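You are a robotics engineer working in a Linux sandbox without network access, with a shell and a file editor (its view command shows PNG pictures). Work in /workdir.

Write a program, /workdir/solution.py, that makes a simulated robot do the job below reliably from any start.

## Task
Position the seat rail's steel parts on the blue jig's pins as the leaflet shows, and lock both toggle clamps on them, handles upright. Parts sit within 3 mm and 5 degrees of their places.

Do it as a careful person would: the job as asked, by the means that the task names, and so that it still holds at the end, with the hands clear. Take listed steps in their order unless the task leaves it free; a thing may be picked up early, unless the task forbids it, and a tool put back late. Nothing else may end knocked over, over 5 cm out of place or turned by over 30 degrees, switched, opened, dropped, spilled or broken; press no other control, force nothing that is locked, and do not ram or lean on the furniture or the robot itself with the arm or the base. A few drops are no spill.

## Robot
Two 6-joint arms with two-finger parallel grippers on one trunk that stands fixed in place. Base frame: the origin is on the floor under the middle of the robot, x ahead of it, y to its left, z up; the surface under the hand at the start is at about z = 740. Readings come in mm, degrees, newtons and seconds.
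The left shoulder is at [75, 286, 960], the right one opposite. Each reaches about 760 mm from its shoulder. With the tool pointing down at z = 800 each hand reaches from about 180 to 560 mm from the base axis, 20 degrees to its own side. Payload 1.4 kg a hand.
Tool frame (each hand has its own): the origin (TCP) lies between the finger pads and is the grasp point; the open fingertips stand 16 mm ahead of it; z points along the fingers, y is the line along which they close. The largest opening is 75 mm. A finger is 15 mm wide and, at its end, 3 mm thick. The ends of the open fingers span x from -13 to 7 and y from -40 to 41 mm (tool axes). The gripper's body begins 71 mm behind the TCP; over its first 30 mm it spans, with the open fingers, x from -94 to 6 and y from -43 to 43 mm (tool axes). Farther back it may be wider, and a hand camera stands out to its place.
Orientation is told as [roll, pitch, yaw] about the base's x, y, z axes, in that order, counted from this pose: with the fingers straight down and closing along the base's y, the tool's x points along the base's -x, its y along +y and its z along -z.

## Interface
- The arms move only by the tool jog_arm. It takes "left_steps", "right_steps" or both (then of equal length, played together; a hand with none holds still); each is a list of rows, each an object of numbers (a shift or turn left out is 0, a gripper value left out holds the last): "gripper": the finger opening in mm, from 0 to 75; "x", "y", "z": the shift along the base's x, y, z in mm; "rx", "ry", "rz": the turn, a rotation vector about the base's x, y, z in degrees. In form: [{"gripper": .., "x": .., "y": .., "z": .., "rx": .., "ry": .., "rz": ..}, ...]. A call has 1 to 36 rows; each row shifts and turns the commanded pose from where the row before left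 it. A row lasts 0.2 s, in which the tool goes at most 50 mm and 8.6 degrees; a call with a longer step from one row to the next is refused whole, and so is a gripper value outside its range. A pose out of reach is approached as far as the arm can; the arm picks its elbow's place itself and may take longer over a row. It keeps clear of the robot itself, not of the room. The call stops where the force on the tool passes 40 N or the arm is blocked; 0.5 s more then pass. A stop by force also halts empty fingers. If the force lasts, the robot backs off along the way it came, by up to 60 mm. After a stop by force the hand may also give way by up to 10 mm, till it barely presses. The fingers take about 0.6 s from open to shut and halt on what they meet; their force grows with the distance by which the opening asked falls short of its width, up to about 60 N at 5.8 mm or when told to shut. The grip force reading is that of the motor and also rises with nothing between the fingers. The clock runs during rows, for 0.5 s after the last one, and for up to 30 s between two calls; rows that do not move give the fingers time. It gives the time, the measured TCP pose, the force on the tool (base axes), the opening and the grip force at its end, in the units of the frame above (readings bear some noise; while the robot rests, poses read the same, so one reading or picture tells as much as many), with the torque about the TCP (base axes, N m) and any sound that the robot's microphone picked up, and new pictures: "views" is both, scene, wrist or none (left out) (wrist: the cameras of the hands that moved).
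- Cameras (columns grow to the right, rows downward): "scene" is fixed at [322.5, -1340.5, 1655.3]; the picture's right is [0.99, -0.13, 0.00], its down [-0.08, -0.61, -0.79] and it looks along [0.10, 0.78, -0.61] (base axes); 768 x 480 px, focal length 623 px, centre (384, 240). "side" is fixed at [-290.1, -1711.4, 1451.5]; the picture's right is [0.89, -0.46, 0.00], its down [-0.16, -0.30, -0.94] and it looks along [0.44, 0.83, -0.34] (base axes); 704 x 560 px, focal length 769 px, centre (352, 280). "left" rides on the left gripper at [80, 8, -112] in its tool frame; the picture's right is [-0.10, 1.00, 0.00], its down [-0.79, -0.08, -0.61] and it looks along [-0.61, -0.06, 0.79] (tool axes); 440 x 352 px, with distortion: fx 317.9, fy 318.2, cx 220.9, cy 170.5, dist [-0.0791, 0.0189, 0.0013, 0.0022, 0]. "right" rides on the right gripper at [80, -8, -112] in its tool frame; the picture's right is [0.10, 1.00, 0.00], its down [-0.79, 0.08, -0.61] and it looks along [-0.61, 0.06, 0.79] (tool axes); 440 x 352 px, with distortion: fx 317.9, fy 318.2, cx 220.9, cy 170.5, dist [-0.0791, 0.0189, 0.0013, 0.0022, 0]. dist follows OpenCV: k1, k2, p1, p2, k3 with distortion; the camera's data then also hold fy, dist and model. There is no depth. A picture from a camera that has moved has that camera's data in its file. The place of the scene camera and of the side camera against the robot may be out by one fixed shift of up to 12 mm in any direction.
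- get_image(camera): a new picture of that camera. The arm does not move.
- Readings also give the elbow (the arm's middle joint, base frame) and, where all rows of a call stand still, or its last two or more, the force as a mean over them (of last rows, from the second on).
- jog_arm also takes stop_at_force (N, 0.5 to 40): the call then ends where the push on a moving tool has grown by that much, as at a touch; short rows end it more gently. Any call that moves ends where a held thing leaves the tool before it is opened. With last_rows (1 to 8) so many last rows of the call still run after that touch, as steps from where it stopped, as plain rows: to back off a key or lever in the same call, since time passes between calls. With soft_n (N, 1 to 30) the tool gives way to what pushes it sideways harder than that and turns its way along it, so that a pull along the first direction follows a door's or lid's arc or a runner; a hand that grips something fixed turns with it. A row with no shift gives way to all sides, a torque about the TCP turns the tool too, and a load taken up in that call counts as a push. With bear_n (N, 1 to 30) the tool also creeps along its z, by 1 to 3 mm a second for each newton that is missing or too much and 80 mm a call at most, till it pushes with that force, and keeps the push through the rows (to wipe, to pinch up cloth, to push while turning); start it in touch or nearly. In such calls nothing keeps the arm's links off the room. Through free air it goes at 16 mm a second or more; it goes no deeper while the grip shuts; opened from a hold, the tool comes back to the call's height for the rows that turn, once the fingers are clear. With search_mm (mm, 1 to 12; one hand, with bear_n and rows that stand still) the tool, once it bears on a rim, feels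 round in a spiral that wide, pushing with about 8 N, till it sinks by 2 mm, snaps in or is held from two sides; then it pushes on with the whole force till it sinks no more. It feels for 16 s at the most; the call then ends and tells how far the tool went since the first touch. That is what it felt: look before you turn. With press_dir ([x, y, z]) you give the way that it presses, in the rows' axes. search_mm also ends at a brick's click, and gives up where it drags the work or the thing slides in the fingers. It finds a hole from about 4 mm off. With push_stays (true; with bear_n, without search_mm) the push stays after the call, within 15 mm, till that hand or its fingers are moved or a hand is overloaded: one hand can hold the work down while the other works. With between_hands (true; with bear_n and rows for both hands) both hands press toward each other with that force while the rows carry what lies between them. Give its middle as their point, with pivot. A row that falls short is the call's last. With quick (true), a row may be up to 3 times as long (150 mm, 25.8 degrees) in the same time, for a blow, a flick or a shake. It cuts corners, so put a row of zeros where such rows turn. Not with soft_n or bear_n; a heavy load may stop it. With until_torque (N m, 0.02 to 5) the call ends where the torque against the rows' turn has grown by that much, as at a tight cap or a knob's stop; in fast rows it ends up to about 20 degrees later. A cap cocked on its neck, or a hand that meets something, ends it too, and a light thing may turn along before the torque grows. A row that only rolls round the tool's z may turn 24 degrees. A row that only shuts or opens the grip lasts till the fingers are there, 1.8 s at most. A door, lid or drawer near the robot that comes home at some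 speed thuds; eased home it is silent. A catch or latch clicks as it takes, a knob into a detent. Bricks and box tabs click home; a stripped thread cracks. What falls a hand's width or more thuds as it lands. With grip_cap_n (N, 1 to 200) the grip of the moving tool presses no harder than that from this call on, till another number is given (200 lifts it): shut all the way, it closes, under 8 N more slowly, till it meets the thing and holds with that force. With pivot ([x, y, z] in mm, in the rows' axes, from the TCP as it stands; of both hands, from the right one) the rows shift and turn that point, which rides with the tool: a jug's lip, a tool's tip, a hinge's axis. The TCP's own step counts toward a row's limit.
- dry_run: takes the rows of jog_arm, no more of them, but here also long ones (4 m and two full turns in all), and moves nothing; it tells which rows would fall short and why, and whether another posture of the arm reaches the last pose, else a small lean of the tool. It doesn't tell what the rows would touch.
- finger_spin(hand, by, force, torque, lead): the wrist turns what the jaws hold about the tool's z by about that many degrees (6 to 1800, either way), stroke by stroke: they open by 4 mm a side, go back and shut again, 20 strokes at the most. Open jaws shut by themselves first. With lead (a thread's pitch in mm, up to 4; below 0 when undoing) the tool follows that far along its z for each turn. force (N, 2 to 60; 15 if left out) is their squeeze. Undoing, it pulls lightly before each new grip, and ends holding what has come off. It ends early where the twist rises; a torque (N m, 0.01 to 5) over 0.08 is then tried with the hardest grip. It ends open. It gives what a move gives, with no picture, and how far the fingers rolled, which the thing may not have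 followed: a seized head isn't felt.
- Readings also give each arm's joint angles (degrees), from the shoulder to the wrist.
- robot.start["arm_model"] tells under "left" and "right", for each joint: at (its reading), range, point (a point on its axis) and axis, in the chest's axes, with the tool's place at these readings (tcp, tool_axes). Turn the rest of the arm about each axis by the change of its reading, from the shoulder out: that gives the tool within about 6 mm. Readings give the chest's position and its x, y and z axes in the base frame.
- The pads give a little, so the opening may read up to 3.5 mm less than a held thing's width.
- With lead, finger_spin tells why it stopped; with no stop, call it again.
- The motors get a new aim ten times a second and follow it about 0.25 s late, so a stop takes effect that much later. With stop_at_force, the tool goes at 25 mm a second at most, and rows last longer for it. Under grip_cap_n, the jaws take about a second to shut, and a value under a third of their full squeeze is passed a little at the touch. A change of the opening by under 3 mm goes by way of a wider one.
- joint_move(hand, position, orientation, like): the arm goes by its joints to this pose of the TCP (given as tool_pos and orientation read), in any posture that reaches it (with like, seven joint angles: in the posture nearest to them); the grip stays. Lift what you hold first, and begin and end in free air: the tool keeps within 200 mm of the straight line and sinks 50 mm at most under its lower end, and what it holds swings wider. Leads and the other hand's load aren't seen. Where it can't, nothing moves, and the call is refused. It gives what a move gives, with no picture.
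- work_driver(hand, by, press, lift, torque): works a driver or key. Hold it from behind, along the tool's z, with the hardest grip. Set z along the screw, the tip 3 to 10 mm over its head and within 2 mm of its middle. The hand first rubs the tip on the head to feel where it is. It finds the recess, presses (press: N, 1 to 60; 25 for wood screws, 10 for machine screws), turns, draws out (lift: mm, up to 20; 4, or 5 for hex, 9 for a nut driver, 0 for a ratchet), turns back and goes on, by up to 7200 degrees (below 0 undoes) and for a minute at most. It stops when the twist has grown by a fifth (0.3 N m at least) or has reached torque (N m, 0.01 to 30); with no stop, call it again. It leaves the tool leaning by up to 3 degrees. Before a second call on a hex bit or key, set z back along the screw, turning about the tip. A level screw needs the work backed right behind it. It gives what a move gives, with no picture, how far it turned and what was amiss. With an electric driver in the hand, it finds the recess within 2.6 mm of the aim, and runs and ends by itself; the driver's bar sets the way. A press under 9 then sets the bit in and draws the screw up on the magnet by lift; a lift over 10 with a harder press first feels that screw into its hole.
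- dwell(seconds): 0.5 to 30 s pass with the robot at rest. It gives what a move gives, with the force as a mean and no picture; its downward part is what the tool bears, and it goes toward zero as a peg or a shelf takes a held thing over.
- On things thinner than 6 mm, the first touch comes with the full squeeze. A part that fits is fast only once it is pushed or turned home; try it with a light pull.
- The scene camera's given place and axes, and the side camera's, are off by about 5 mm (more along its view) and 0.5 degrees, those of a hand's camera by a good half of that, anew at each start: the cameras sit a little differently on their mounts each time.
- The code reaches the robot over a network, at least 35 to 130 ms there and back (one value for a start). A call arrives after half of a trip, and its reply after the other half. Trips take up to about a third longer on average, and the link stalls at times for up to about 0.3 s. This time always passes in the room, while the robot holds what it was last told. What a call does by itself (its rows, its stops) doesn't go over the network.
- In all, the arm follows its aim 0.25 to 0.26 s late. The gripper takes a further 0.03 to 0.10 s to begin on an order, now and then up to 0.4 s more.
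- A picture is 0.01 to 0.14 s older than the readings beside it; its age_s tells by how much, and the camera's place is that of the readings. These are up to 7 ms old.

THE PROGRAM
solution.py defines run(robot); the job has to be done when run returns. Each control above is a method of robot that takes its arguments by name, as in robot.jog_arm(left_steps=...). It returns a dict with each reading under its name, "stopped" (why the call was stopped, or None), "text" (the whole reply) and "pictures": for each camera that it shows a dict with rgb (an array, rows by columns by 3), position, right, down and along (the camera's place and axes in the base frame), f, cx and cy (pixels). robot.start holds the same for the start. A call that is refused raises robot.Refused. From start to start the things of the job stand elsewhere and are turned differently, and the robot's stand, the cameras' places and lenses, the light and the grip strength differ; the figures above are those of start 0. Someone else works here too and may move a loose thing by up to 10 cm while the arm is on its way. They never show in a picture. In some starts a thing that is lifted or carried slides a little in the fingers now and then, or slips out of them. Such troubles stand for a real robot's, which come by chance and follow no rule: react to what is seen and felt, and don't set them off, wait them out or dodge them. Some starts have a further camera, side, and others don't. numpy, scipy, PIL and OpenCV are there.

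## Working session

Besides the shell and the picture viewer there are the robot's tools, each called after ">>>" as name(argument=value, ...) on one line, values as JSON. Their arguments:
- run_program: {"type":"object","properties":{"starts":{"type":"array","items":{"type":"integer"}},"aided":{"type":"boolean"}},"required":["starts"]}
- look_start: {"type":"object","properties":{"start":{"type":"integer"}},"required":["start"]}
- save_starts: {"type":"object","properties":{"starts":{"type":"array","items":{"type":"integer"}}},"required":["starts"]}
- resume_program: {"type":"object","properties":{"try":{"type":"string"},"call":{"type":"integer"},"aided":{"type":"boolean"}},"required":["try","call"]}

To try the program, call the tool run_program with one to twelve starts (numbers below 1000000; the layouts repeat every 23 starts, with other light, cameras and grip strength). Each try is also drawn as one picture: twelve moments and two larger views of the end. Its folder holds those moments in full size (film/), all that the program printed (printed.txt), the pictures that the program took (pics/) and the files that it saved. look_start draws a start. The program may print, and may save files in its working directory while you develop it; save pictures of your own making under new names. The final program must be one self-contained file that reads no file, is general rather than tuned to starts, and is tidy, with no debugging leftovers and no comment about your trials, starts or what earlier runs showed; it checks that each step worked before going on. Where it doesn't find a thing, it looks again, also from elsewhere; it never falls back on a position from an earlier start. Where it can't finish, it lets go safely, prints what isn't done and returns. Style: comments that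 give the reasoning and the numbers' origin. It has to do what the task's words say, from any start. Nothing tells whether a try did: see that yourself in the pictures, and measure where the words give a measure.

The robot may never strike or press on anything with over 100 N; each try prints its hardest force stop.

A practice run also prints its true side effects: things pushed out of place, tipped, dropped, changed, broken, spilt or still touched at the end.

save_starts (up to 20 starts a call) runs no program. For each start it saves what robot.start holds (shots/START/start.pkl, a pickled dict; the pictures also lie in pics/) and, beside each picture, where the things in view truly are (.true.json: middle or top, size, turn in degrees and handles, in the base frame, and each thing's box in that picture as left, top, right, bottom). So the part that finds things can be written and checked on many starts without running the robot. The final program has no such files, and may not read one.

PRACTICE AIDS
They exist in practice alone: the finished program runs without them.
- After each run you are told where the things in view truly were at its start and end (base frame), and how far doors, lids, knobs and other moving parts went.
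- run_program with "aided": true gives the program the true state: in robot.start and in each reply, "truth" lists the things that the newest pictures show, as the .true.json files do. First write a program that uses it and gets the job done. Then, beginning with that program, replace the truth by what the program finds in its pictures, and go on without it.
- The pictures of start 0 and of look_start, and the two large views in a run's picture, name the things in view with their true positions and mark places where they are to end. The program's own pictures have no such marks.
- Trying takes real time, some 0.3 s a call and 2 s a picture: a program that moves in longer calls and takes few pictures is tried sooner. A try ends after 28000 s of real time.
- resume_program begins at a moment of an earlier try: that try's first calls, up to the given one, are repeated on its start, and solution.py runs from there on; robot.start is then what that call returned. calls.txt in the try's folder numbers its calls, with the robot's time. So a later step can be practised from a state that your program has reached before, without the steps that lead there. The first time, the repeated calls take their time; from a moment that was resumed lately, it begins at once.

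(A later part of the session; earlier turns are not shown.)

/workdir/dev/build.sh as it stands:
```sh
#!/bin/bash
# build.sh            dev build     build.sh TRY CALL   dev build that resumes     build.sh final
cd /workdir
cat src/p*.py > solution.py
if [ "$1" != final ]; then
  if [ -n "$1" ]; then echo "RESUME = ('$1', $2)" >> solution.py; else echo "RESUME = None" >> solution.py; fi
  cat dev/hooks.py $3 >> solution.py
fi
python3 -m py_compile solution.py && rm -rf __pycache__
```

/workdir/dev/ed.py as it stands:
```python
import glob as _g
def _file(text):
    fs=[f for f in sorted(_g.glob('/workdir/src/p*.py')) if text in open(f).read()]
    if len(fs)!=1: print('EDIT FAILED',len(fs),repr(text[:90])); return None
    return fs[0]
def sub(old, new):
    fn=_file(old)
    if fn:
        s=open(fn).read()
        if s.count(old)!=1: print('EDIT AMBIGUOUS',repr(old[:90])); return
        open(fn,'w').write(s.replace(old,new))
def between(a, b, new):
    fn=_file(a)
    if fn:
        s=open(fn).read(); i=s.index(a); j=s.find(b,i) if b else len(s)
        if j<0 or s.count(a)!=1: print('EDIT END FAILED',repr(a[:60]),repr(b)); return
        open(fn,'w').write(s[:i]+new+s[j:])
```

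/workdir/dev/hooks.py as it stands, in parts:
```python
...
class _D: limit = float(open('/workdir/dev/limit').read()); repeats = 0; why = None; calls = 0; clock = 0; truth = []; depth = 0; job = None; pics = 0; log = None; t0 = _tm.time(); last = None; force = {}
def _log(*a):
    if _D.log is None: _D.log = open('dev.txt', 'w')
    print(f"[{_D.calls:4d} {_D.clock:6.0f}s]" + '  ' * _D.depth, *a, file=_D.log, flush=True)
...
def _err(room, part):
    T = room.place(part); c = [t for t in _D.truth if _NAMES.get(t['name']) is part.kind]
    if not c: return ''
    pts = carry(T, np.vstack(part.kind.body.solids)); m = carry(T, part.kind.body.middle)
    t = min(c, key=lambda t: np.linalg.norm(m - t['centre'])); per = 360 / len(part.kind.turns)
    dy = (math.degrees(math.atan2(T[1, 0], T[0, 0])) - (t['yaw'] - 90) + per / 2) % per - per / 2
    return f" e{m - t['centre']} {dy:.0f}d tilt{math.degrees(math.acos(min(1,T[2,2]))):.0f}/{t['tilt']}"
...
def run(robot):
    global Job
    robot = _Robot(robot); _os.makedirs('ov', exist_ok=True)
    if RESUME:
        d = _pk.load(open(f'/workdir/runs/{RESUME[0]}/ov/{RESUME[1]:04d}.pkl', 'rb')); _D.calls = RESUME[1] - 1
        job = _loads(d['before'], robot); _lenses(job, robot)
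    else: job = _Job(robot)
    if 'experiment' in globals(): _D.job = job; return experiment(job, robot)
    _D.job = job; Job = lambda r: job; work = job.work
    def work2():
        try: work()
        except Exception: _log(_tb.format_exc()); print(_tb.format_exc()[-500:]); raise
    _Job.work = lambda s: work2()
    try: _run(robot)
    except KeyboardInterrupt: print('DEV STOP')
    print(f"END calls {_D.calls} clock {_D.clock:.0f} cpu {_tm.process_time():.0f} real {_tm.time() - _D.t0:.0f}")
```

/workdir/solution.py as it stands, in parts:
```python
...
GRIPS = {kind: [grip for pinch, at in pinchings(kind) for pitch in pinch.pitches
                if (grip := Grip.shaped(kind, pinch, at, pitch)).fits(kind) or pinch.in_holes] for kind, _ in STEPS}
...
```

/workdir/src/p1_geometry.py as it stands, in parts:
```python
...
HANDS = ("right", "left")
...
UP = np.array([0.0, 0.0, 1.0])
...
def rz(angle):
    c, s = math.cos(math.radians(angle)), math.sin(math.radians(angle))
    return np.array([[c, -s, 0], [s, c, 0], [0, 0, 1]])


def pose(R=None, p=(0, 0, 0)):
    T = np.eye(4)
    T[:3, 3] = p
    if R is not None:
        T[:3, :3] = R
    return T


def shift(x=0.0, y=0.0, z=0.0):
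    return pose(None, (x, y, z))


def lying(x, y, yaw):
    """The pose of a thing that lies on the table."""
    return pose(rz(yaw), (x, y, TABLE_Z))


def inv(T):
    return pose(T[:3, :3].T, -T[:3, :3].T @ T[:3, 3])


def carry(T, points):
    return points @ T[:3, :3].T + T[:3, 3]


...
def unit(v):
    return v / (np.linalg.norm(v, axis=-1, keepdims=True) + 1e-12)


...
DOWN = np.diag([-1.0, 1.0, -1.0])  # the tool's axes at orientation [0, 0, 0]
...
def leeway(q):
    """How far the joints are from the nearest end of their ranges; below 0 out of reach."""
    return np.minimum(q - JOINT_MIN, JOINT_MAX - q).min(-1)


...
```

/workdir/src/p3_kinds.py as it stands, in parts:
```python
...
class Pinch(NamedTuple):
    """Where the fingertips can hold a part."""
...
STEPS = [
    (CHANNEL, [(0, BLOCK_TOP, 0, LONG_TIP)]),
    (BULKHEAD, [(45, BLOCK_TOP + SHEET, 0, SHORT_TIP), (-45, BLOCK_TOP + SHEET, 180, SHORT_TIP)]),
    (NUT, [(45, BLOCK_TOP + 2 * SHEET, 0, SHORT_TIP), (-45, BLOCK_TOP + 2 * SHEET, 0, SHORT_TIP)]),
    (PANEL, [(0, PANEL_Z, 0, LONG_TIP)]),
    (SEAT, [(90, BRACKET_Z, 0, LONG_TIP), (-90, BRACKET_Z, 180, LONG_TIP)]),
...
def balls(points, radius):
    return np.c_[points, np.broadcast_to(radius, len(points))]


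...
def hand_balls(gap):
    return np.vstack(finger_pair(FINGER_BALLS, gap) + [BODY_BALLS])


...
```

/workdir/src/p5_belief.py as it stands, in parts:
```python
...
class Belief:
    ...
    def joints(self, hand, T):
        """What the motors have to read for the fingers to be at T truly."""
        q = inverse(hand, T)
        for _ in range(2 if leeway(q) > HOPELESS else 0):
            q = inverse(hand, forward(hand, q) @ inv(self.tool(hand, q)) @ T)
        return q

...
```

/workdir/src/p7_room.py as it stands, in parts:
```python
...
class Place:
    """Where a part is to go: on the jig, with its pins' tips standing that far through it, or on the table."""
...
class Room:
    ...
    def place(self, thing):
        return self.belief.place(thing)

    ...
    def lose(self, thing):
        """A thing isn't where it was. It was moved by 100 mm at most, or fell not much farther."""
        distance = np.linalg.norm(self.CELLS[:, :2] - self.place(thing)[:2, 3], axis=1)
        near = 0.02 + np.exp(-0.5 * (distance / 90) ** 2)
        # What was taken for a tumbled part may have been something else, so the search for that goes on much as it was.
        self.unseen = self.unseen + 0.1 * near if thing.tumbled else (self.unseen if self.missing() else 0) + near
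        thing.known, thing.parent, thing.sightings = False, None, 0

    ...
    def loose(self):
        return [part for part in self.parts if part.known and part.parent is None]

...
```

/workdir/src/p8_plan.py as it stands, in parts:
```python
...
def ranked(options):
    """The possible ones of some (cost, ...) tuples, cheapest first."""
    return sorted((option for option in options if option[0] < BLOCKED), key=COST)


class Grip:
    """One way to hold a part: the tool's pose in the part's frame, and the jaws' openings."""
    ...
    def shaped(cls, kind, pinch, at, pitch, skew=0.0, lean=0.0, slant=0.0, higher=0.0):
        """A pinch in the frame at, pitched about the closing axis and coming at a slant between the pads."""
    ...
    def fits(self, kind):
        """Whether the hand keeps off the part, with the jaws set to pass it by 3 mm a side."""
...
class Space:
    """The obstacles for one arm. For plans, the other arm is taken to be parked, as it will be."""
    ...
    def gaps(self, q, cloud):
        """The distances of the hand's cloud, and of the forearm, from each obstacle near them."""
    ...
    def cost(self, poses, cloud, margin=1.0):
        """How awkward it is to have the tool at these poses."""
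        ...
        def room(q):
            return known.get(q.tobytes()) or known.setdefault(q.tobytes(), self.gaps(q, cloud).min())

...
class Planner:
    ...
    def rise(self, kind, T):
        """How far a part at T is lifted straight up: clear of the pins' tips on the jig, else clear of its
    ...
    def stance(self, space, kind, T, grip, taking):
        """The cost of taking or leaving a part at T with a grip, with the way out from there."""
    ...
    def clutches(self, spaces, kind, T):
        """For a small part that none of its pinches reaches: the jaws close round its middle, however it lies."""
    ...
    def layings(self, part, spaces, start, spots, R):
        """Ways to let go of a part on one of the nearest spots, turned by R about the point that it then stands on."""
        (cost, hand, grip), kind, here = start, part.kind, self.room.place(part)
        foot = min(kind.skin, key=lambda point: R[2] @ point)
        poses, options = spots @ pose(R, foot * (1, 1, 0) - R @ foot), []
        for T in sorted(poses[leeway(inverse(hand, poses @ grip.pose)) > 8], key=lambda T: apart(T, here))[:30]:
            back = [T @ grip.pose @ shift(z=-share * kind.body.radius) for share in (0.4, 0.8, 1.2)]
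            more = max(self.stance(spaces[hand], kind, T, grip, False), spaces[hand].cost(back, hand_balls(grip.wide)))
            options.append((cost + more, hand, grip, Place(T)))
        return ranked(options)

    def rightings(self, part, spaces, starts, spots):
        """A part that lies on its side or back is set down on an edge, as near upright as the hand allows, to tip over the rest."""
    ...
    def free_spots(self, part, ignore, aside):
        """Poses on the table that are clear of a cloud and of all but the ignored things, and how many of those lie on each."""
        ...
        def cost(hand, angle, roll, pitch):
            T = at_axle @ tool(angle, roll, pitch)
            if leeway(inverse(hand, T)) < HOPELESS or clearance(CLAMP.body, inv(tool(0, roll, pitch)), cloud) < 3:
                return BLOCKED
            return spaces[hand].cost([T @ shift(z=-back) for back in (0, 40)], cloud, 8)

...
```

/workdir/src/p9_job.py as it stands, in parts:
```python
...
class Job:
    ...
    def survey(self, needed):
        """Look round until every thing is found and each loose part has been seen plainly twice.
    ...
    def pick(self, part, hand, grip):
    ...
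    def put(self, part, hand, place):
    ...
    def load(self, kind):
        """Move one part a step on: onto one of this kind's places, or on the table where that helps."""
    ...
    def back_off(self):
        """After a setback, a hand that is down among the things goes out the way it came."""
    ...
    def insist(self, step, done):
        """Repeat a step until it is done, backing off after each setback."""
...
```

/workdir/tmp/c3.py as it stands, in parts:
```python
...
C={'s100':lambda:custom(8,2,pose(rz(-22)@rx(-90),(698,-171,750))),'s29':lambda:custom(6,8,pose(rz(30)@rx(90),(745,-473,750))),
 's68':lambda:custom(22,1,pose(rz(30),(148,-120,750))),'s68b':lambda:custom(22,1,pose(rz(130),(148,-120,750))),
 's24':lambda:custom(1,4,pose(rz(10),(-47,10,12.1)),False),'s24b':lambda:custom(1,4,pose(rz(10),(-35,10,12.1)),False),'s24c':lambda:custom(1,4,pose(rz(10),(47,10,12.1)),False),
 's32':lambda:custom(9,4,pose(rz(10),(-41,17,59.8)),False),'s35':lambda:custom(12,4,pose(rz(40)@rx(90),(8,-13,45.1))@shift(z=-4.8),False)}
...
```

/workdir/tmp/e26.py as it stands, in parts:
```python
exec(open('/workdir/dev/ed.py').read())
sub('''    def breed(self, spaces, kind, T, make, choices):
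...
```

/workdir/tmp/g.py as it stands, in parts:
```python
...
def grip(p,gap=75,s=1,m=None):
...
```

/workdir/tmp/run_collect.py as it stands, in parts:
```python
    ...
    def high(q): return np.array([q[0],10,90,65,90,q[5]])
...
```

```bash
cd /workdir; cat > tmp/e27.py <<'EOF'
exec(open('/workdir/dev/ed.py').read())
between('''            back = [T @ grip.pose''','''        return ranked(options)

    def rightings''','''            out = [T @ grip.pose @ shift(z=-share * kind.body.radius) for share in (0.4, 0.8, 1.2)]
            more = max(self.stance(space, kind, T, grip, False), space.cost(out, hand_balls(grip.wide)),
                       space.cost([shift(z=10) @ T @ grip.pose], balls(carry(inv(grip.pose), kind.skin), 0), 5))
            options.append((cost + more, hand, grip, Place(T)))
''')
sub('''        foot = min(kind.skin, key=lambda point: R[2] @ point)
''','''        space, foot = spaces[hand], min(kind.skin, key=lambda point: R[2] @ point)
''')
EOF
python3 tmp/e27.py; cat > tmp/c4.py <<'EOF'
exec(open('/workdir/tmp/c3.py').read())
s,j,part=C['s68'](); room=j.room; T=room.place(part); kind=part.kind; sp={h:Space(room,h,skip=[part]) for h in HANDS}
print(j.planner.rise(kind,T))
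for h in HANDS[:1]:
  for slant in (0,40,75,-40,-75):
    out=[]
    for pitch in (-25,-32,-38):
        level=inv(T)@pose(rz(0)); low,high=np.percentile(carry(inv(level),kind.skin),(0,100),axis=0)
        pinch=Pinch(low+(high-low)*(.7,.5,.2),0,min(high[1]-low[1],61),0,anyhow=True)
        g=Grip.shaped(kind,pinch,level@pose(None,pinch.spot),pitch,slant=slant); q=j.belief.joints(h,T@g.coming)
        out.append(f"{pitch}: lee{leeway(q):.0f} fits{g.fits(kind)} c{j.planner.stance(sp[h],kind,T,g,True):.0f} gaps{sp[h].gaps(q,hand_balls(g.wide)).round()[[0,1,2,-1]]}")
    print(h,slant,q.round(),*out)
st=j.planner.clutches(sp,kind,T); print([(round(c),h) for c,h,g in st])
print([(p.kind.name,room.place(p)[:2,3].round()) for p in room.loose()])
spots=j.planner.free_spots(part,(),None)[0]; print(len(spots),[sum(sp[h].cost([spot @ pose(DOWN, 60 * UP)], balls([(0, 0, 0)], 50)) < 1.5 for spot in spots) for h in HANDS])
EOF
OMP_NUM_THREADS=1 python3 tmp/c4.py
```

```text
24.600000000000023
right 0 [ 36.  47. 116.  51.  68.  29.] -25: lee39 fitsTrue c1001 gaps[60.  4. -0.  4.] -32: lee39 fitsTrue c1008 gaps[60.  4.  4.  6.] -38: lee34 fitsTrue c1018 gaps[60.  4.  7. 10.]
right 40 [ 36.  47. 116.  51.  68.  29.] -25: lee39 fitsTrue c1001 gaps[60.  4. -0.  4.] -32: lee39 fitsTrue c6 gaps[60.  4.  4.  6.] -38: lee34 fitsTrue c1018 gaps[60.  4.  7. 10.]
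right 75 [ 36.  47. 116.  51.  68.  29.] -25: lee39 fitsTrue c1001 gaps[60.  4. -0.  4.] -32: lee39 fitsTrue c6 gaps[60.  4.  4.  6.] -38: lee34 fitsTrue c1018 gaps[60.  4.  7. 10.]
right -40 [ 36.  47. 116.  51.  68.  29.] -25: lee39 fitsTrue c1001 gaps[60.  4. -0.  4.] -32: lee39 fitsTrue c1014 gaps[60.  4.  4.  6.] -38: lee34 fitsTrue c1018 gaps[60.  4.  7. 10.]
right -75 [ 36.  47. 116.  51.  68.  29.] -25: lee39 fitsTrue c1001 gaps[60.  4. -0.  4.] -32: lee39 fitsTrue c1014 gaps[60.  4.  4.  6.] -38: lee34 fitsTrue c1018 gaps[60.  4.  7. 10.]
[(10, 'right')]
[('bulkhead', array([ 149., -122.])), ('bulkhead', array([190., -25.])), ('nut', array([179., 205.])), ('nut', array([ 423., -317.])), ('panel', array([ 250., -347.])), ('seat bracket', array([408., 385.])), ('seat bracket', array([ 460., -409.])), ('belt bracket', array([258.,   9.]))]
1500 [np.int64(69), np.int64(298)]
```

```bash
cd /workdir; cat > tmp/x12.py <<'EOF'
class _Done(Exception): pass
def experiment(job, robot):
    room, pl = job.room, job.planner; rng = _D.rng; tl = lambda T: round(math.degrees(math.acos(np.clip(T[2, 2], -1, 1))))
    nm = pl.next_move
    try:
        job.survey([k for k, _ in STEPS])
        small = [p for p in room.parts if p.kind.body.radius < 100]; rng.shuffle(small)
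        big = [p for p in room.parts if p.kind.body.radius > 100]; rng.shuffle(big)
        for part in small[:1] + big[:1] + small[1:3] + big[1:] + small[3:]:
            if not part.known or part.tumbled: continue
            kind, here = part.kind, room.place(part); spaces = {h: Space(room, h, skip=[part]) for h in HANDS}
            starts = ranked((pl.stance(spaces[h], kind, here, g, True) + g.pinch.cost - 4 * abs(g.pose[2, 0]), h, g) for h in HANDS for g in GRIPS[kind])[:8]
            mode = 'flip' if part in big else rng.choice(['far', 'far', 'shelf', 'side']); ground = room.ground.copy(); opts = []
            if mode == 'far':
                pl.SPOTS = np.array([lying(*s) for s in rng.uniform((620, -450, 0), (740, 300, 360), (4000, 3))]); room.ground[:, 0] = -400, 400
            spots = pl.free_spots(part, (), None)[0]; room.ground = ground; pl.__dict__.pop('SPOTS', None)
            if mode == 'shelf':
                if min(carry(room.place(room.jig), np.c_[ground, [0, 0]])[:, 0]) > 200: mode = 'side'
                else: spots = np.array([lying(*s) for s in rng.uniform((165, -250, 0), (180, 0, 360), (500, 3))])
            for st in starts:
                ax = np.cross(UP, st[2].pose[:3, 2]); ax = unit(ax) if np.linalg.norm(ax) > .05 else st[2].pose[:3, 1]
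                R = Rotation.from_rotvec({'flip': 112, 'far': rng.uniform(80, 110), 'side': rng.uniform(80, 120), 'shelf': 0}[mode] * ax, degrees=True).as_matrix()
                opts = pl.layings(part, spaces, st, spots[rng.permutation(len(spots))[:400]], R) if len(spots) else []
                if opts: break
            if not opts: _log('CASE none', kind.name, mode); continue
            _, hand, grip, place = opts[rng.integers(len(opts))]
            _log('CASE setup', kind.name, mode, place.pose[:3, 3], tl(place.pose))
            try: job.pick(part, hand, grip); job.put(part, hand, place); room.lose(part)
            except Setback as e:
                _log('setup failed', e)
                if isinstance(e, Slip): room.lose(part)
                try: job.back_off()
                except Setback: pass
            def only(parts):
                m = nm([part] if part.tumbled or not any(p.tumbled for p in parts) else [p for p in parts if p.tumbled])
                _log('CASE state', room.place(part)[:3, 3], _err(room, part), 'ANY' if m and m[3].pinch.anyhow else '', m and ('jig' if m[4].jig else f'tilt{tl(m[4].pose)}'))
                if m and m[4].jig: raise _Done
                return m
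            pl.next_move = only; job.PATIENCE = 7; t0 = _D.clock
            try: job.insist(lambda: job.load(kind), lambda: False)
            except _Done: _log('CASE recovered', kind.name, mode, round(_D.clock - t0))
            except (TimeoutError, LookupError) as e:
                _log('CASE FAILED', kind.name, mode, e)
                if not part.known: room.parts.remove(part)
                if any(map(room.held, HANDS)): break
            _D.repeats = 0
    except KeyboardInterrupt: print('DEV STOP')
    except Exception: _log(_tb.format_exc()); print(_tb.format_exc()[-600:])
    print('END', _D.clock)
EOF
echo 0 > dev/inject; echo 1100 > dev/limit; dev/build.sh "" "" tmp/x12.py
```

```text
(no output)
```

>>> run_program(starts=[2,22,3,8,13,21,5,16], aided=true)

```text
start 2: the program ran to its end; ended at 200 s after 58 calls; force stops 0; side effects: none; picture: runs/045_start2/film.png
truly, at the start (base frame, mm): deep rail channel middle [291.0, 80.0, 753.0], turned 88.0 degrees; shallow closing panel middle [349.0, -655.0, 748.0], turned 72.0 degrees; dark bulkhead middle [251.0, -299.0, 751.0], turned 103.0 degrees; weld nut middle [237.0, -179.0, 745.0], turned 101.0 degrees; seat bracket middle [590.0, 73.0, 759.0], turned 156.0 degrees; dark bulkhead middle [297.0, -145.0, 751.0], turned -110.0 degrees; weld nut middle [525.0, -211.0, 745.0], turned -125.0 degrees; seat bracket middle [525.0, -531.0, 759.0], turned -110.0 degrees; belt bracket middle [280.0, -416.0, 757.0], turned 150.0 degrees; yellow toggle clamp arm middle [432.0, -409.0, 891.0], turned to 88.0 degrees (shut -3.0, open 91.0); red toggle clamp arm middle [432.0, -91.0, 891.0], turned to 88.0 degrees (shut -3.0, open 91.0); red toggle clamp middle [432.0,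 -27.0, 851.0], turned to 88.0 degrees (shut 0.0, open 88.0); yellow toggle clamp middle [432.0, -473.0, 851.0], turned to 88.0 degrees (shut 0.0, open 88.0); leaflet middle [724.0, -230.0, 873.0], turned -84.0 degrees
truly, at the end (base frame, mm): deep rail channel middle [264.0, 239.0, 753.0], turned 100.0 degrees; shallow closing panel middle [349.0, -655.0, 748.0], turned 72.0 degrees; dark bulkhead middle [251.0, -299.0, 751.0], turned 103.0 degrees; weld nut middle [237.0, -179.0, 745.0], turned 101.0 degrees; seat bracket middle [590.0, 73.0, 759.0], turned 156.0 degrees; dark bulkhead middle [297.0, -145.0, 751.0], turned -110.0 degrees; weld nut middle [525.0, -211.0, 745.0], turned -125.0 degrees; seat bracket middle [525.0, -531.0, 759.0], turned -110.0 degrees; belt bracket middle [280.0, -416.0, 757.0], turned 150.0 degrees; yellow toggle clamp arm middle [432.0, -409.0, 891.0], turned to 88.0 degrees (shut -3.0, open 91.0); red toggle clamp middle [432.0, -27.0, 851.0], turned to 88.0 degrees (shut 0.0, open 88.0); yellow toggle clamp middle [432.0, -473.0, 851.0], turned to 88.0 degrees (shut 0.0, open 88.0); red toggle clamp arm middle [432.0, -91.0, 891.0], turned to 88.0 degrees (shut -3.0, open 91.0)
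truly, parts that move: yellow toggle clamp arm turns from -3 (shut) to 91 (open) degrees: 88 at the start, 88 to 88 on the way, 88 at the end; red toggle clamp arm turns from -3 (shut) to 91 (open) degrees: 88 at the start, 88 to 88 on the way, 88 at the end; red toggle clamp turns from 0 (shut) to 88 (open) degrees: 88 at the start, 88 to 88 on the way, 88 at the end; yellow toggle clamp turns from 0 (shut) to 88 (open) degrees: 88 at the start, 88 to 88 on the way, 88 at the end
File "solution.py", line 2214, in g
    try: r = f(s, *a, **k)
             ~^^^^^^^^^^^^
  File "solution.py", line 1928, in survey
    room.look(hand)
    ~~~~~~~~~^^^^^^
  File "solution.py", line 2214, in g
    try: r = f(s, *a, **k)
             ~^^^^^^^^^^^^
  File "solution.py", line 2264, in _look2
    _D.before = _dumps(_D.job); return _look(s, *a, **k)
                ~~~~~~^^^^^^^^
  File "solution.py", line 2258, in _dumps
    b = _io.BytesIO(); _P(b).dump(o); return b.getvalue()
                       ~~~~~~~~~~^^^
AttributeError: Can't get local object 'experiment.<locals>.only'

END 199.8

start 22: the program ran to its end; ended at 189 s after 56 calls; force stops 0; side effects: none; picture: runs/045_start22/film.png
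truly, at the start (base frame, mm): deep rail channel middle [362.0, 249.0, 753.0], turned 6.0 degrees; shallow closing panel middle [250.0, -347.0, 748.0], turned 119.0 degrees; dark bulkhead middle [240.0, -142.0, 751.0], turned 132.0 degrees; weld nut middle [179.0, 205.0, 745.0], turned -148.0 degrees; seat bracket middle [412.0, 383.0, 759.0], turned -26.0 degrees; dark bulkhead middle [188.0, -26.0, 751.0], turned -155.0 degrees; weld nut middle [423.0, -317.0, 745.0], turned 156.0 degrees; seat bracket middle [462.0, -405.0, 759.0], turned 65.0 degrees; belt bracket middle [258.0, 9.0, 757.0], turned 5.0 degrees; red toggle clamp arm middle [382.0, 109.0, 891.0], turned to 88.0 degrees (shut -3.0, open 91.0); red toggle clamp middle [382.0, 173.0, 851.0], turned to 88.0 degrees (shut 0.0, open 88.0); yellow toggle clamp arm middle [382.0, -209.0, 891.0], turned to 88.0 degrees (shut -3.0, open 91.0); yellow toggle clamp middle [382.0, -273.0, 851.0], turned to 88.0 degrees (shut 0.0, open 88.0)
truly, at the end (base frame, mm): deep rail channel middle [362.0, 249.0, 753.0], turned 6.0 degrees; shallow closing panel middle [250.0, -347.0, 748.0], turned 119.0 degrees; dark bulkhead middle [240.0, -142.0, 751.0], turned 132.0 degrees; weld nut middle [179.0, 205.0, 745.0], turned -148.0 degrees; seat bracket middle [412.0, 383.0, 759.0], turned -26.0 degrees; dark bulkhead middle [188.0, -26.0, 751.0], turned -155.0 degrees; weld nut middle [423.0, -317.0, 745.0], turned 156.0 degrees; seat bracket middle [462.0, -405.0, 759.0], turned 65.0 degrees; belt bracket middle [398.0, -380.0, 757.0], turned -143.0 degrees; yellow toggle clamp middle [382.0, -273.0, 851.0], turned to 88.0 degrees (shut 0.0, open 88.0); yellow toggle clamp arm middle [382.0, -209.0, 891.0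], turned to 88.0 degrees (shut -3.0, open 91.0); red toggle clamp middle [382.0, 173.0, 851.0], turned to 88.0 degrees (shut 0.0, open 88.0); red toggle clamp arm middle [382.0, 109.0, 891.0], turned to 88.0 degrees (shut -3.0, open 91.0); leaflet middle [664.0, -121.0, 873.0], turned -78.0 degrees
truly, parts that move: red toggle clamp arm turns from -3 (shut) to 91 (open) degrees: 88 at the start, 88 to 88 on the way, 88 at the end; red toggle clamp turns from 0 (shut) to 88 (open) degrees: 88 at the start, 88 to 88 on the way, 88 at the end; yellow toggle clamp arm turns from -3 (shut) to 91 (open) degrees: 88 at the start, 88 to 88 on the way, 88 at the end; yellow toggle clamp turns from 0 (shut) to 88 (open) degrees: 88 at the start, 88 to 88 on the way, 88 at the end
File "solution.py", line 2214, in g
    try: r = f(s, *a, **k)
             ~^^^^^^^^^^^^
  File "solution.py", line 1928, in survey
    room.look(hand)
    ~~~~~~~~~^^^^^^
  File "solution.py", line 2214, in g
    try: r = f(s, *a, **k)
             ~^^^^^^^^^^^^
  File "solution.py", line 2264, in _look2
    _D.before = _dumps(_D.job); return _look(s, *a, **k)
                ~~~~~~^^^^^^^^
  File "solution.py", line 2258, in _dumps
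    b = _io.BytesIO(); _P(b).dump(o); return b.getvalue()
                       ~~~~~~~~~~^^^
AttributeError: Can't get local object 'experiment.<locals>.only'

END 189.2

start 3: the program ran to its end; ended at 160 s after 48 calls; force stops 0; side effects: none; picture: runs/045_start3/film.png
truly, at the start (base frame, mm): deep rail channel middle [313.0, 16.0, 753.0], turned -91.0 degrees; shallow closing panel middle [319.0, -491.0, 748.0], turned -91.0 degrees; dark bulkhead middle [376.0, -215.0, 751.0], turned -139.0 degrees; weld nut middle [285.0, -310.0, 745.0], turned -166.0 degrees; seat bracket middle [596.0, 82.0, 759.0], turned 61.0 degrees; dark bulkhead middle [266.0, -196.0, 751.0], turned 35.0 degrees; weld nut middle [400.0, 31.0, 745.0], turned -17.0 degrees; seat bracket middle [460.0, -486.0, 759.0], turned -63.0 degrees; belt bracket middle [355.0, -324.0, 757.0], turned -69.0 degrees; yellow toggle clamp arm middle [482.0, -359.0, 891.0], turned to 88.0 degrees (shut -3.0, open 91.0); red toggle clamp arm middle [482.0, -41.0, 891.0], turned to 88.0 degrees (shut -3.0, open 91.0); red toggle clamp middle [482.0, 23.0, 851.0], turned to 88.0 degrees (shut 0.0, open 88.0); yellow toggle clamp middle [482.0, -423.0, 851.0], turned to 88.0 degrees (shut 0.0, open 88.0); leaflet middle [717.0, -317.0, 873.0], turned -93.0 degrees
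truly, at the end (base frame, mm): deep rail channel middle [313.0, 16.0, 753.0], turned -91.0 degrees; shallow closing panel middle [319.0, -491.0, 748.0], turned -91.0 degrees; dark bulkhead middle [400.0, 64.0, 751.0], turned -85.0 degrees; weld nut middle [285.0, -310.0, 745.0], turned -166.0 degrees; seat bracket middle [596.0, 82.0, 759.0], turned 61.0 degrees; dark bulkhead middle [266.0, -196.0, 751.0], turned 35.0 degrees; weld nut middle [401.0, 29.0, 745.0], turned -18.0 degrees; seat bracket middle [460.0, -486.0, 759.0], turned -63.0 degrees; belt bracket middle [355.0, -324.0, 757.0], turned -69.0 degrees; red toggle clamp middle [482.0, 23.0, 851.0], turned to 88.0 degrees (shut 0.0, open 88.0); red toggle clamp arm middle [482.0, -41.0, 891.0], turned to 88.0 degrees (shut -3.0, open 91.0); yellow toggle clamp arm middle [482.0, -359.0, 891.0], turned to 88.0 degrees (shut -3.0, open 91.0); yellow toggle clamp middle [482.0, -423.0, 851.0], turned to 88.0 degrees (shut 0.0, open 88.0)
truly, parts that move: yellow toggle clamp arm turns from -3 (shut) to 91 (open) degrees: 88 at the start, 88 to 88 on the way, 88 at the end; red toggle clamp arm turns from -3 (shut) to 91 (open) degrees: 88 at the start, 88 to 88 on the way, 88 at the end; red toggle clamp turns from 0 (shut) to 88 (open) degrees: 88 at the start, 88 to 88 on the way, 88 at the end; yellow toggle clamp turns from 0 (shut) to 88 (open) degrees: 88 at the start, 88 to 88 on the way, 88 at the end
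File "solution.py", line 2214, in g
    try: r = f(s, *a, **k)
             ~^^^^^^^^^^^^
  File "solution.py", line 1928, in survey
    room.look(hand)
    ~~~~~~~~~^^^^^^
  File "solution.py", line 2214, in g
    try: r = f(s, *a, **k)
             ~^^^^^^^^^^^^
  File "solution.py", line 2264, in _look2
    _D.before = _dumps(_D.job); return _look(s, *a, **k)
                ~~~~~~^^^^^^^^
  File "solution.py", line 2258, in _dumps
    b = _io.BytesIO(); _P(b).dump(o); return b.getvalue()
                       ~~~~~~~~~~^^^
AttributeError: Can't get local object 'experiment.<locals>.only'

END 160.3

start 8: the program ran to its end; ended at 245 s after 85 calls; force stops 0; side effects: none; picture: runs/045_start8/film.png
truly, at the start (base frame, mm): deep rail channel middle [404.0, 454.0, 753.0], turned -137.0 degrees; shallow closing panel middle [318.0, -213.0, 748.0], turned -66.0 degrees; dark bulkhead middle [320.0, 155.0, 751.0], turned -176.0 degrees; weld nut middle [378.0, 202.0, 745.0], turned -57.0 degrees; seat bracket middle [547.0, 294.0, 759.0], turned -83.0 degrees; dark bulkhead middle [604.0, -94.0, 751.0], turned -98.0 degrees; weld nut middle [328.0, 84.0, 745.0], turned 109.0 degrees; seat bracket middle [556.0, -380.0, 759.0], turned -53.0 degrees; belt bracket middle [566.0, -218.0, 757.0], turned -159.0 degrees; red toggle clamp arm middle [482.0, 210.0, 891.0], turned to 88.0 degrees (shut -3.0, open 91.0); red toggle clamp middle [482.0, 273.0, 851.0], turned to 88.0 degrees (shut 0.0, open 88.0); yellow toggle clamp middle [482.0, -173.0, 851.0], turned to 88.0 degrees (shut 0.0, open 88.0); yellow toggle clamp arm middle [482.0, -109.0, 891.0], turned to 88.0 degrees (shut -3.0, open 91.0)
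truly, at the end (base frame, mm): deep rail channel middle [404.0, 454.0, 753.0], turned -137.0 degrees; shallow closing panel middle [318.0, -213.0, 748.0], turned -66.0 degrees; dark bulkhead middle [320.0, 155.0, 751.0], turned -176.0 degrees; weld nut middle [378.0, 202.0, 745.0], turned -57.0 degrees; seat bracket middle [547.0, 294.0, 759.0], turned -83.0 degrees; dark bulkhead middle [604.0, -94.0, 751.0], turned -98.0 degrees; weld nut middle [328.0, 84.0, 745.0], turned 109.0 degrees; seat bracket middle [414.0, -365.0, 760.0], turned 148.0 degrees; belt bracket middle [566.0, -218.0, 757.0], turned -159.0 degrees; yellow toggle clamp middle [482.0, -173.0, 851.0], turned to 88.0 degrees (shut 0.0, open 88.0); yellow toggle clamp arm middle [482.0, -109.0, 891.0], turned to 88.0 degrees (shut -3.0, open 91.0); red toggle clamp middle [482.0, 273.0, 851.0], turned to 88.0 degrees (shut 0.0, open 88.0); red toggle clamp arm middle [482.0, 210.0, 891.0], turned to 88.0 degrees (shut -3.0, open 91.0)
truly, parts that move: red toggle clamp arm turns from -3 (shut) to 91 (open) degrees: 88 at the start, 88 to 88 on the way, 88 at the end; red toggle clamp turns from 0 (shut) to 88 (open) degrees: 88 at the start, 88 to 88 on the way, 88 at the end; yellow toggle clamp turns from 0 (shut) to 88 (open) degrees: 88 at the start, 88 to 88 on the way, 88 at the end; yellow toggle clamp arm turns from -3 (shut) to 91 (open) degrees: 88 at the start, 88 to 88 on the way, 88 at the end
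File "solution.py", line 2214, in g
    try: r = f(s, *a, **k)
             ~^^^^^^^^^^^^
  File "solution.py", line 1928, in survey
    room.look(hand)
    ~~~~~~~~~^^^^^^
  File "solution.py", line 2214, in g
    try: r = f(s, *a, **k)
             ~^^^^^^^^^^^^
  File "solution.py", line 2264, in _look2
    _D.before = _dumps(_D.job); return _look(s, *a, **k)
                ~~~~~~^^^^^^^^
  File "solution.py", line 2258, in _dumps
    b = _io.BytesIO(); _P(b).dump(o); return b.getvalue()
                       ~~~~~~~~~~^^^
AttributeError: Can't get local object 'experiment.<locals>.only'

END 245.1

start 13: the program ran to its end; ended at 195 s after 55 calls; force stops 0; side effects: none; picture: runs/045_start13/film.png
truly, at the start (base frame, mm): deep rail channel middle [347.0, 99.0, 753.0], turned 81.0 degrees; shallow closing panel middle [328.0, -380.0, 748.0], turned -95.0 degrees; dark bulkhead middle [342.0, -183.0, 751.0], turned -26.0 degrees; weld nut middle [525.0, -384.0, 745.0], turned -72.0 degrees; seat bracket middle [516.0, 216.0, 759.0], turned 145.0 degrees; dark bulkhead middle [359.0, -101.0, 751.0], turned -114.0 degrees; weld nut middle [239.0, -359.0, 745.0], turned -167.0 degrees; seat bracket middle [589.0, -479.0, 759.0], turned 15.0 degrees; belt bracket middle [259.0, -145.0, 757.0], turned 53.0 degrees; red toggle clamp arm middle [482.0, 10.0, 891.0], turned to 88.0 degrees (shut -3.0, open 91.0); red toggle clamp middle [482.0, 73.0, 851.0], turned to 88.0 degrees (shut 0.0, open 88.0); yellow toggle clamp arm middle [482.0, -309.0, 891.0], turned to 88.0 degrees (shut -3.0, open 91.0); yellow toggle clamp middle [482.0, -373.0, 851.0], turned to 88.0 degrees (shut 0.0, open 88.0)
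truly, at the end (base frame, mm): deep rail channel middle [260.0, 212.0, 753.0], turned 94.0 degrees; shallow closing panel middle [328.0, -380.0, 748.0], turned -95.0 degrees; dark bulkhead middle [342.0, -183.0, 751.0], turned -26.0 degrees; weld nut middle [525.0, -384.0, 745.0], turned -72.0 degrees; seat bracket middle [516.0, 216.0, 759.0], turned 145.0 degrees; dark bulkhead middle [359.0, -101.0, 751.0], turned -114.0 degrees; weld nut middle [239.0, -359.0, 745.0], turned -167.0 degrees; seat bracket middle [589.0, -479.0, 759.0], turned 15.0 degrees; belt bracket middle [259.0, -145.0, 757.0], turned 53.0 degrees; red toggle clamp middle [482.0, 73.0, 851.0], turned to 88.0 degrees (shut 0.0, open 88.0); red toggle clamp arm middle [482.0, 10.0, 891.0], turned to 88.0 degrees (shut -3.0, open 91.0); yellow toggle clamp arm middle [482.0, -309.0, 891.0], turned to 88.0 degrees (shut -3.0, open 91.0); yellow toggle clamp middle [482.0, -373.0, 851.0], turned to 88.0 degrees (shut 0.0, open 88.0)
truly, parts that move: red toggle clamp arm turns from -3 (shut) to 91 (open) degrees: 88 at the start, 88 to 88 on the way, 88 at the end; red toggle clamp turns from 0 (shut) to 88 (open) degrees: 88 at the start, 88 to 88 on the way, 88 at the end; yellow toggle clamp arm turns from -3 (shut) to 91 (open) degrees: 88 at the start, 88 to 88 on the way, 88 at the end; yellow toggle clamp turns from 0 (shut) to 88 (open) degrees: 88 at the start, 88 to 88 on the way, 88 at the end
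File "solution.py", line 2214, in g
    try: r = f(s, *a, **k)
             ~^^^^^^^^^^^^
  File "solution.py", line 1928, in survey
    room.look(hand)
    ~~~~~~~~~^^^^^^
  File "solution.py", line 2214, in g
    try: r = f(s, *a, **k)
             ~^^^^^^^^^^^^
  File "solution.py", line 2264, in _look2
    _D.before = _dumps(_D.job); return _look(s, *a, **k)
                ~~~~~~^^^^^^^^
  File "solution.py", line 2258, in _dumps
    b = _io.BytesIO(); _P(b).dump(o); return b.getvalue()
                       ~~~~~~~~~~^^^
AttributeError: Can't get local object 'experiment.<locals>.only'

END 195.0

start 21: the program ran to its end; ended at 195 s after 66 calls; force stops 0; side effects: none; picture: runs/045_start21/film.png
truly, at the start (base frame, mm): deep rail channel middle [364.0, 253.0, 753.0], turned -97.0 degrees; shallow closing panel middle [324.0, -370.0, 748.0], turned 93.0 degrees; dark bulkhead middle [355.0, -50.0, 751.0], turned 174.0 degrees; weld nut middle [395.0, -184.0, 745.0], turned -115.0 degrees; seat bracket middle [257.0, 174.0, 759.0], turned 7.0 degrees; dark bulkhead middle [294.0, -132.0, 751.0], turned -129.0 degrees; weld nut middle [551.0, 217.0, 745.0], turned -38.0 degrees; seat bracket middle [584.0, -366.0, 759.0], turned 89.0 degrees; belt bracket middle [584.0, -259.0, 757.0], turned 65.0 degrees; red toggle clamp arm middle [482.0, 109.0, 891.0], turned to 88.0 degrees (shut -3.0, open 91.0); red toggle clamp middle [482.0, 173.0, 851.0], turned to 88.0 degrees (shut 0.0, open 88.0); yellow toggle clamp middle [482.0, -273.0, 851.0], turned to 88.0 degrees (shut 0.0, open 88.0); yellow toggle clamp arm middle [482.0, -209.0, 891.0], turned to 88.0 degrees (shut -3.0, open 91.0)
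truly, at the end (base frame, mm): deep rail channel middle [364.0, 253.0, 753.0], turned -97.0 degrees; shallow closing panel middle [374.0, -297.0, 748.0], turned 130.0 degrees; dark bulkhead middle [355.0, -50.0, 751.0], turned 174.0 degrees; weld nut middle [395.0, -184.0, 745.0], turned -115.0 degrees; seat bracket middle [257.0, 174.0, 759.0], turned 7.0 degrees; dark bulkhead middle [294.0, -132.0, 751.0], turned -129.0 degrees; weld nut middle [551.0, 217.0, 745.0], turned -38.0 degrees; seat bracket middle [584.0, -366.0, 759.0], turned 89.0 degrees; belt bracket middle [584.0, -259.0, 757.0], turned 65.0 degrees; yellow toggle clamp middle [482.0, -273.0, 851.0], turned to 88.0 degrees (shut 0.0, open 88.0); yellow toggle clamp arm middle [482.0, -209.0, 891.0], turned to 88.0 degrees (shut -3.0, open 91.0); red toggle clamp middle [482.0, 173.0, 851.0], turned to 88.0 degrees (shut 0.0, open 88.0); red toggle clamp arm middle [482.0, 109.0, 891.0], turned to 88.0 degrees (shut -3.0, open 91.0)
truly, parts that move: red toggle clamp arm turns from -3 (shut) to 91 (open) degrees: 88 at the start, 88 to 88 on the way, 88 at the end; red toggle clamp turns from 0 (shut) to 88 (open) degrees: 88 at the start, 88 to 88 on the way, 88 at the end; yellow toggle clamp turns from 0 (shut) to 88 (open) degrees: 88 at the start, 88 to 88 on the way, 88 at the end; yellow toggle clamp arm turns from -3 (shut) to 91 (open) degrees: 88 at the start, 88 to 88 on the way, 88 at the end
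File "solution.py", line 2214, in g
    try: r = f(s, *a, **k)
             ~^^^^^^^^^^^^
  File "solution.py", line 1928, in survey
    room.look(hand)
    ~~~~~~~~~^^^^^^
  File "solution.py", line 2214, in g
    try: r = f(s, *a, **k)
             ~^^^^^^^^^^^^
  File "solution.py", line 2264, in _look2
    _D.before = _dumps(_D.job); return _look(s, *a, **k)
                ~~~~~~^^^^^^^^
  File "solution.py", line 2258, in _dumps
    b = _io.BytesIO(); _P(b).dump(o); return b.getvalue()
                       ~~~~~~~~~~^^^
AttributeError: Can't get local object 'experiment.<locals>.only'

END 195.4

start 5: the program ran to its end; ended at 192 s after 54 calls; force stops 0; side effects: none; picture: runs/045_start5/film.png
truly, at the start (base frame, mm): deep rail channel middle [398.0, 582.0, 753.0], turned 6.0 degrees; shallow closing panel middle [291.0, -204.0, 748.0], turned -116.0 degrees; dark bulkhead middle [328.0, 136.0, 751.0], turned 10.0 degrees; weld nut middle [233.0, 115.0, 745.0], turned 160.0 degrees; seat bracket middle [490.0, 464.0, 759.0], turned 99.0 degrees; dark bulkhead middle [286.0, 380.0, 751.0], turned 143.0 degrees; weld nut middle [455.0, -46.0, 745.0], turned -130.0 degrees; seat bracket middle [490.0, -194.0, 759.0], turned -56.0 degrees; belt bracket middle [262.0, 262.0, 757.0], turned -95.0 degrees; red toggle clamp arm middle [432.0, 359.0, 891.0], turned to 88.0 degrees (shut -3.0, open 91.0); red toggle clamp middle [432.0, 423.0, 851.0], turned to 88.0 degrees (shut 0.0, open 88.0); yellow toggle clamp middle [432.0, -23.0, 851.0], turned to 88.0 degrees (shut 0.0, open 88.0); yellow toggle clamp arm middle [432.0, 41.0, 891.0], turned to 88.0 degrees (shut -3.0, open 91.0)
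truly, at the end (base frame, mm): deep rail channel middle [398.0, 582.0, 753.0], turned 6.0 degrees; shallow closing panel middle [306.0, 47.0, 752.0], turned -106.0 degrees; dark bulkhead middle [341.0, 141.0, 751.0], turned -16.0 degrees; weld nut middle [233.0, 115.0, 745.0], turned 160.0 degrees; seat bracket middle [490.0, 464.0, 759.0], turned 99.0 degrees; dark bulkhead middle [286.0, 380.0, 751.0], turned 143.0 degrees; weld nut middle [455.0, -46.0, 745.0], turned -130.0 degrees; seat bracket middle [490.0, -194.0, 759.0], turned -56.0 degrees; belt bracket middle [262.0, 262.0, 757.0], turned -95.0 degrees; yellow toggle clamp middle [432.0, -23.0, 851.0], turned to 88.0 degrees (shut 0.0, open 88.0); yellow toggle clamp arm middle [432.0, 41.0, 891.0], turned to 88.0 degrees (shut -3.0, open 91.0); red toggle clamp arm middle [432.0, 359.0, 891.0], turned to 88.0 degrees (shut -3.0, open 91.0); red toggle clamp middle [432.0, 423.0, 851.0], turned to 88.0 degrees (shut 0.0, open 88.0); leaflet middle [683.0, 133.0, 873.0], turned -93.0 degrees
truly, parts that move: red toggle clamp arm turns from -3 (shut) to 91 (open) degrees: 88 at the start, 88 to 88 on the way, 88 at the end; red toggle clamp turns from 0 (shut) to 88 (open) degrees: 88 at the start, 88 to 88 on the way, 88 at the end; yellow toggle clamp turns from 0 (shut) to 88 (open) degrees: 88 at the start, 88 to 88 on the way, 88 at the end; yellow toggle clamp arm turns from -3 (shut) to 91 (open) degrees: 88 at the start, 88 to 88 on the way, 88 at the end
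File "solution.py", line 2214, in g
    try: r = f(s, *a, **k)
             ~^^^^^^^^^^^^
  File "solution.py", line 1928, in survey
    room.look(hand)
    ~~~~~~~~~^^^^^^
  File "solution.py", line 2214, in g
    try: r = f(s, *a, **k)
             ~^^^^^^^^^^^^
  File "solution.py", line 2264, in _look2
    _D.before = _dumps(_D.job); return _look(s, *a, **k)
                ~~~~~~^^^^^^^^
  File "solution.py", line 2258, in _dumps
    b = _io.BytesIO(); _P(b).dump(o); return b.getvalue()
                       ~~~~~~~~~~^^^
AttributeError: Can't get local object 'experiment.<locals>.only'

END 192.2

start 16: the program ran to its end; ended at 176 s after 57 calls; force stops 0; side effects: none; picture: runs/045_start16/film.png
truly, at the start (base frame, mm): deep rail channel middle [375.0, 223.0, 753.0], turned 109.0 degrees; shallow closing panel middle [379.0, -346.0, 748.0], turned 108.0 degrees; dark bulkhead middle [296.0, 15.0, 751.0], turned -75.0 degrees; weld nut middle [312.0, -76.0, 745.0], turned -110.0 degrees; seat bracket middle [731.0, 113.0, 759.0], turned -113.0 degrees; dark bulkhead middle [411.0, -45.0, 751.0], turned 178.0 degrees; weld nut middle [429.0, 42.0, 745.0], turned -172.0 degrees; seat bracket middle [538.0, -398.0, 759.0], turned -31.0 degrees; belt bracket middle [360.0, -140.0, 757.0], turned -180.0 degrees; red toggle clamp arm middle [532.0, 60.0, 891.0], turned to 88.0 degrees (shut -3.0, open 91.0); red toggle clamp middle [532.0, 124.0, 851.0], turned to 88.0 degrees (shut 0.0, open 88.0); yellow toggle clamp arm middle [532.0, -259.0, 891.0], turned to 88.0 degrees (shut -3.0, open 91.0); yellow toggle clamp middle [532.0, -323.0, 851.0], turned to 88.0 degrees (shut 0.0, open 88.0)
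truly, at the end (base frame, mm): deep rail channel middle [375.0, 223.0, 753.0], turned 109.0 degrees; shallow closing panel middle [379.0, -346.0, 748.0], turned 108.0 degrees; dark bulkhead middle [296.0, 15.0, 751.0], turned -75.0 degrees; weld nut middle [312.0, -76.0, 745.0], turned -110.0 degrees; seat bracket middle [731.0, 113.0, 759.0], turned -113.0 degrees; dark bulkhead middle [326.0, 78.0, 765.0], turned 35.0 degrees; weld nut middle [429.0, 42.0, 745.0], turned -172.0 degrees; seat bracket middle [538.0, -398.0, 759.0], turned -31.0 degrees; belt bracket middle [360.0, -140.0, 757.0], turned -180.0 degrees; red toggle clamp arm middle [532.0, 60.0, 891.0], turned to 88.0 degrees (shut -3.0, open 91.0); red toggle clamp middle [532.0, 124.0, 851.0], turned to 88.0 degrees (shut 0.0, open 88.0); yellow toggle clamp arm middle [532.0, -259.0, 891.0], turned to 88.0 degrees (shut -3.0, open 91.0); yellow toggle clamp middle [532.0, -323.0, 851.0], turned to 88.0 degrees (shut 0.0, open 88.0)
truly, parts that move: red toggle clamp arm turns from -3 (shut) to 91 (open) degrees: 88 at the start, 88 to 88 on the way, 88 at the end; red toggle clamp turns from 0 (shut) to 88 (open) degrees: 88 at the start, 88 to 88 on the way, 88 at the end; yellow toggle clamp arm turns from -3 (shut) to 91 (open) degrees: 88 at the start, 88 to 88 on the way, 88 at the end; yellow toggle clamp turns from 0 (shut) to 88 (open) degrees: 88 at the start, 88 to 88 on the way, 88 at the end
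File "solution.py", line 2214, in g
    try: r = f(s, *a, **k)
             ~^^^^^^^^^^^^
  File "solution.py", line 1928, in survey
    room.look(hand)
    ~~~~~~~~~^^^^^^
  File "solution.py", line 2214, in g
    try: r = f(s, *a, **k)
             ~^^^^^^^^^^^^
  File "solution.py", line 2264, in _look2
    _D.before = _dumps(_D.job); return _look(s, *a, **k)
                ~~~~~~^^^^^^^^
  File "solution.py", line 2258, in _dumps
    b = _io.BytesIO(); _P(b).dump(o); return b.getvalue()
                       ~~~~~~~~~~^^^
AttributeError: Can't get local object 'experiment.<locals>.only'

END 175.8
```

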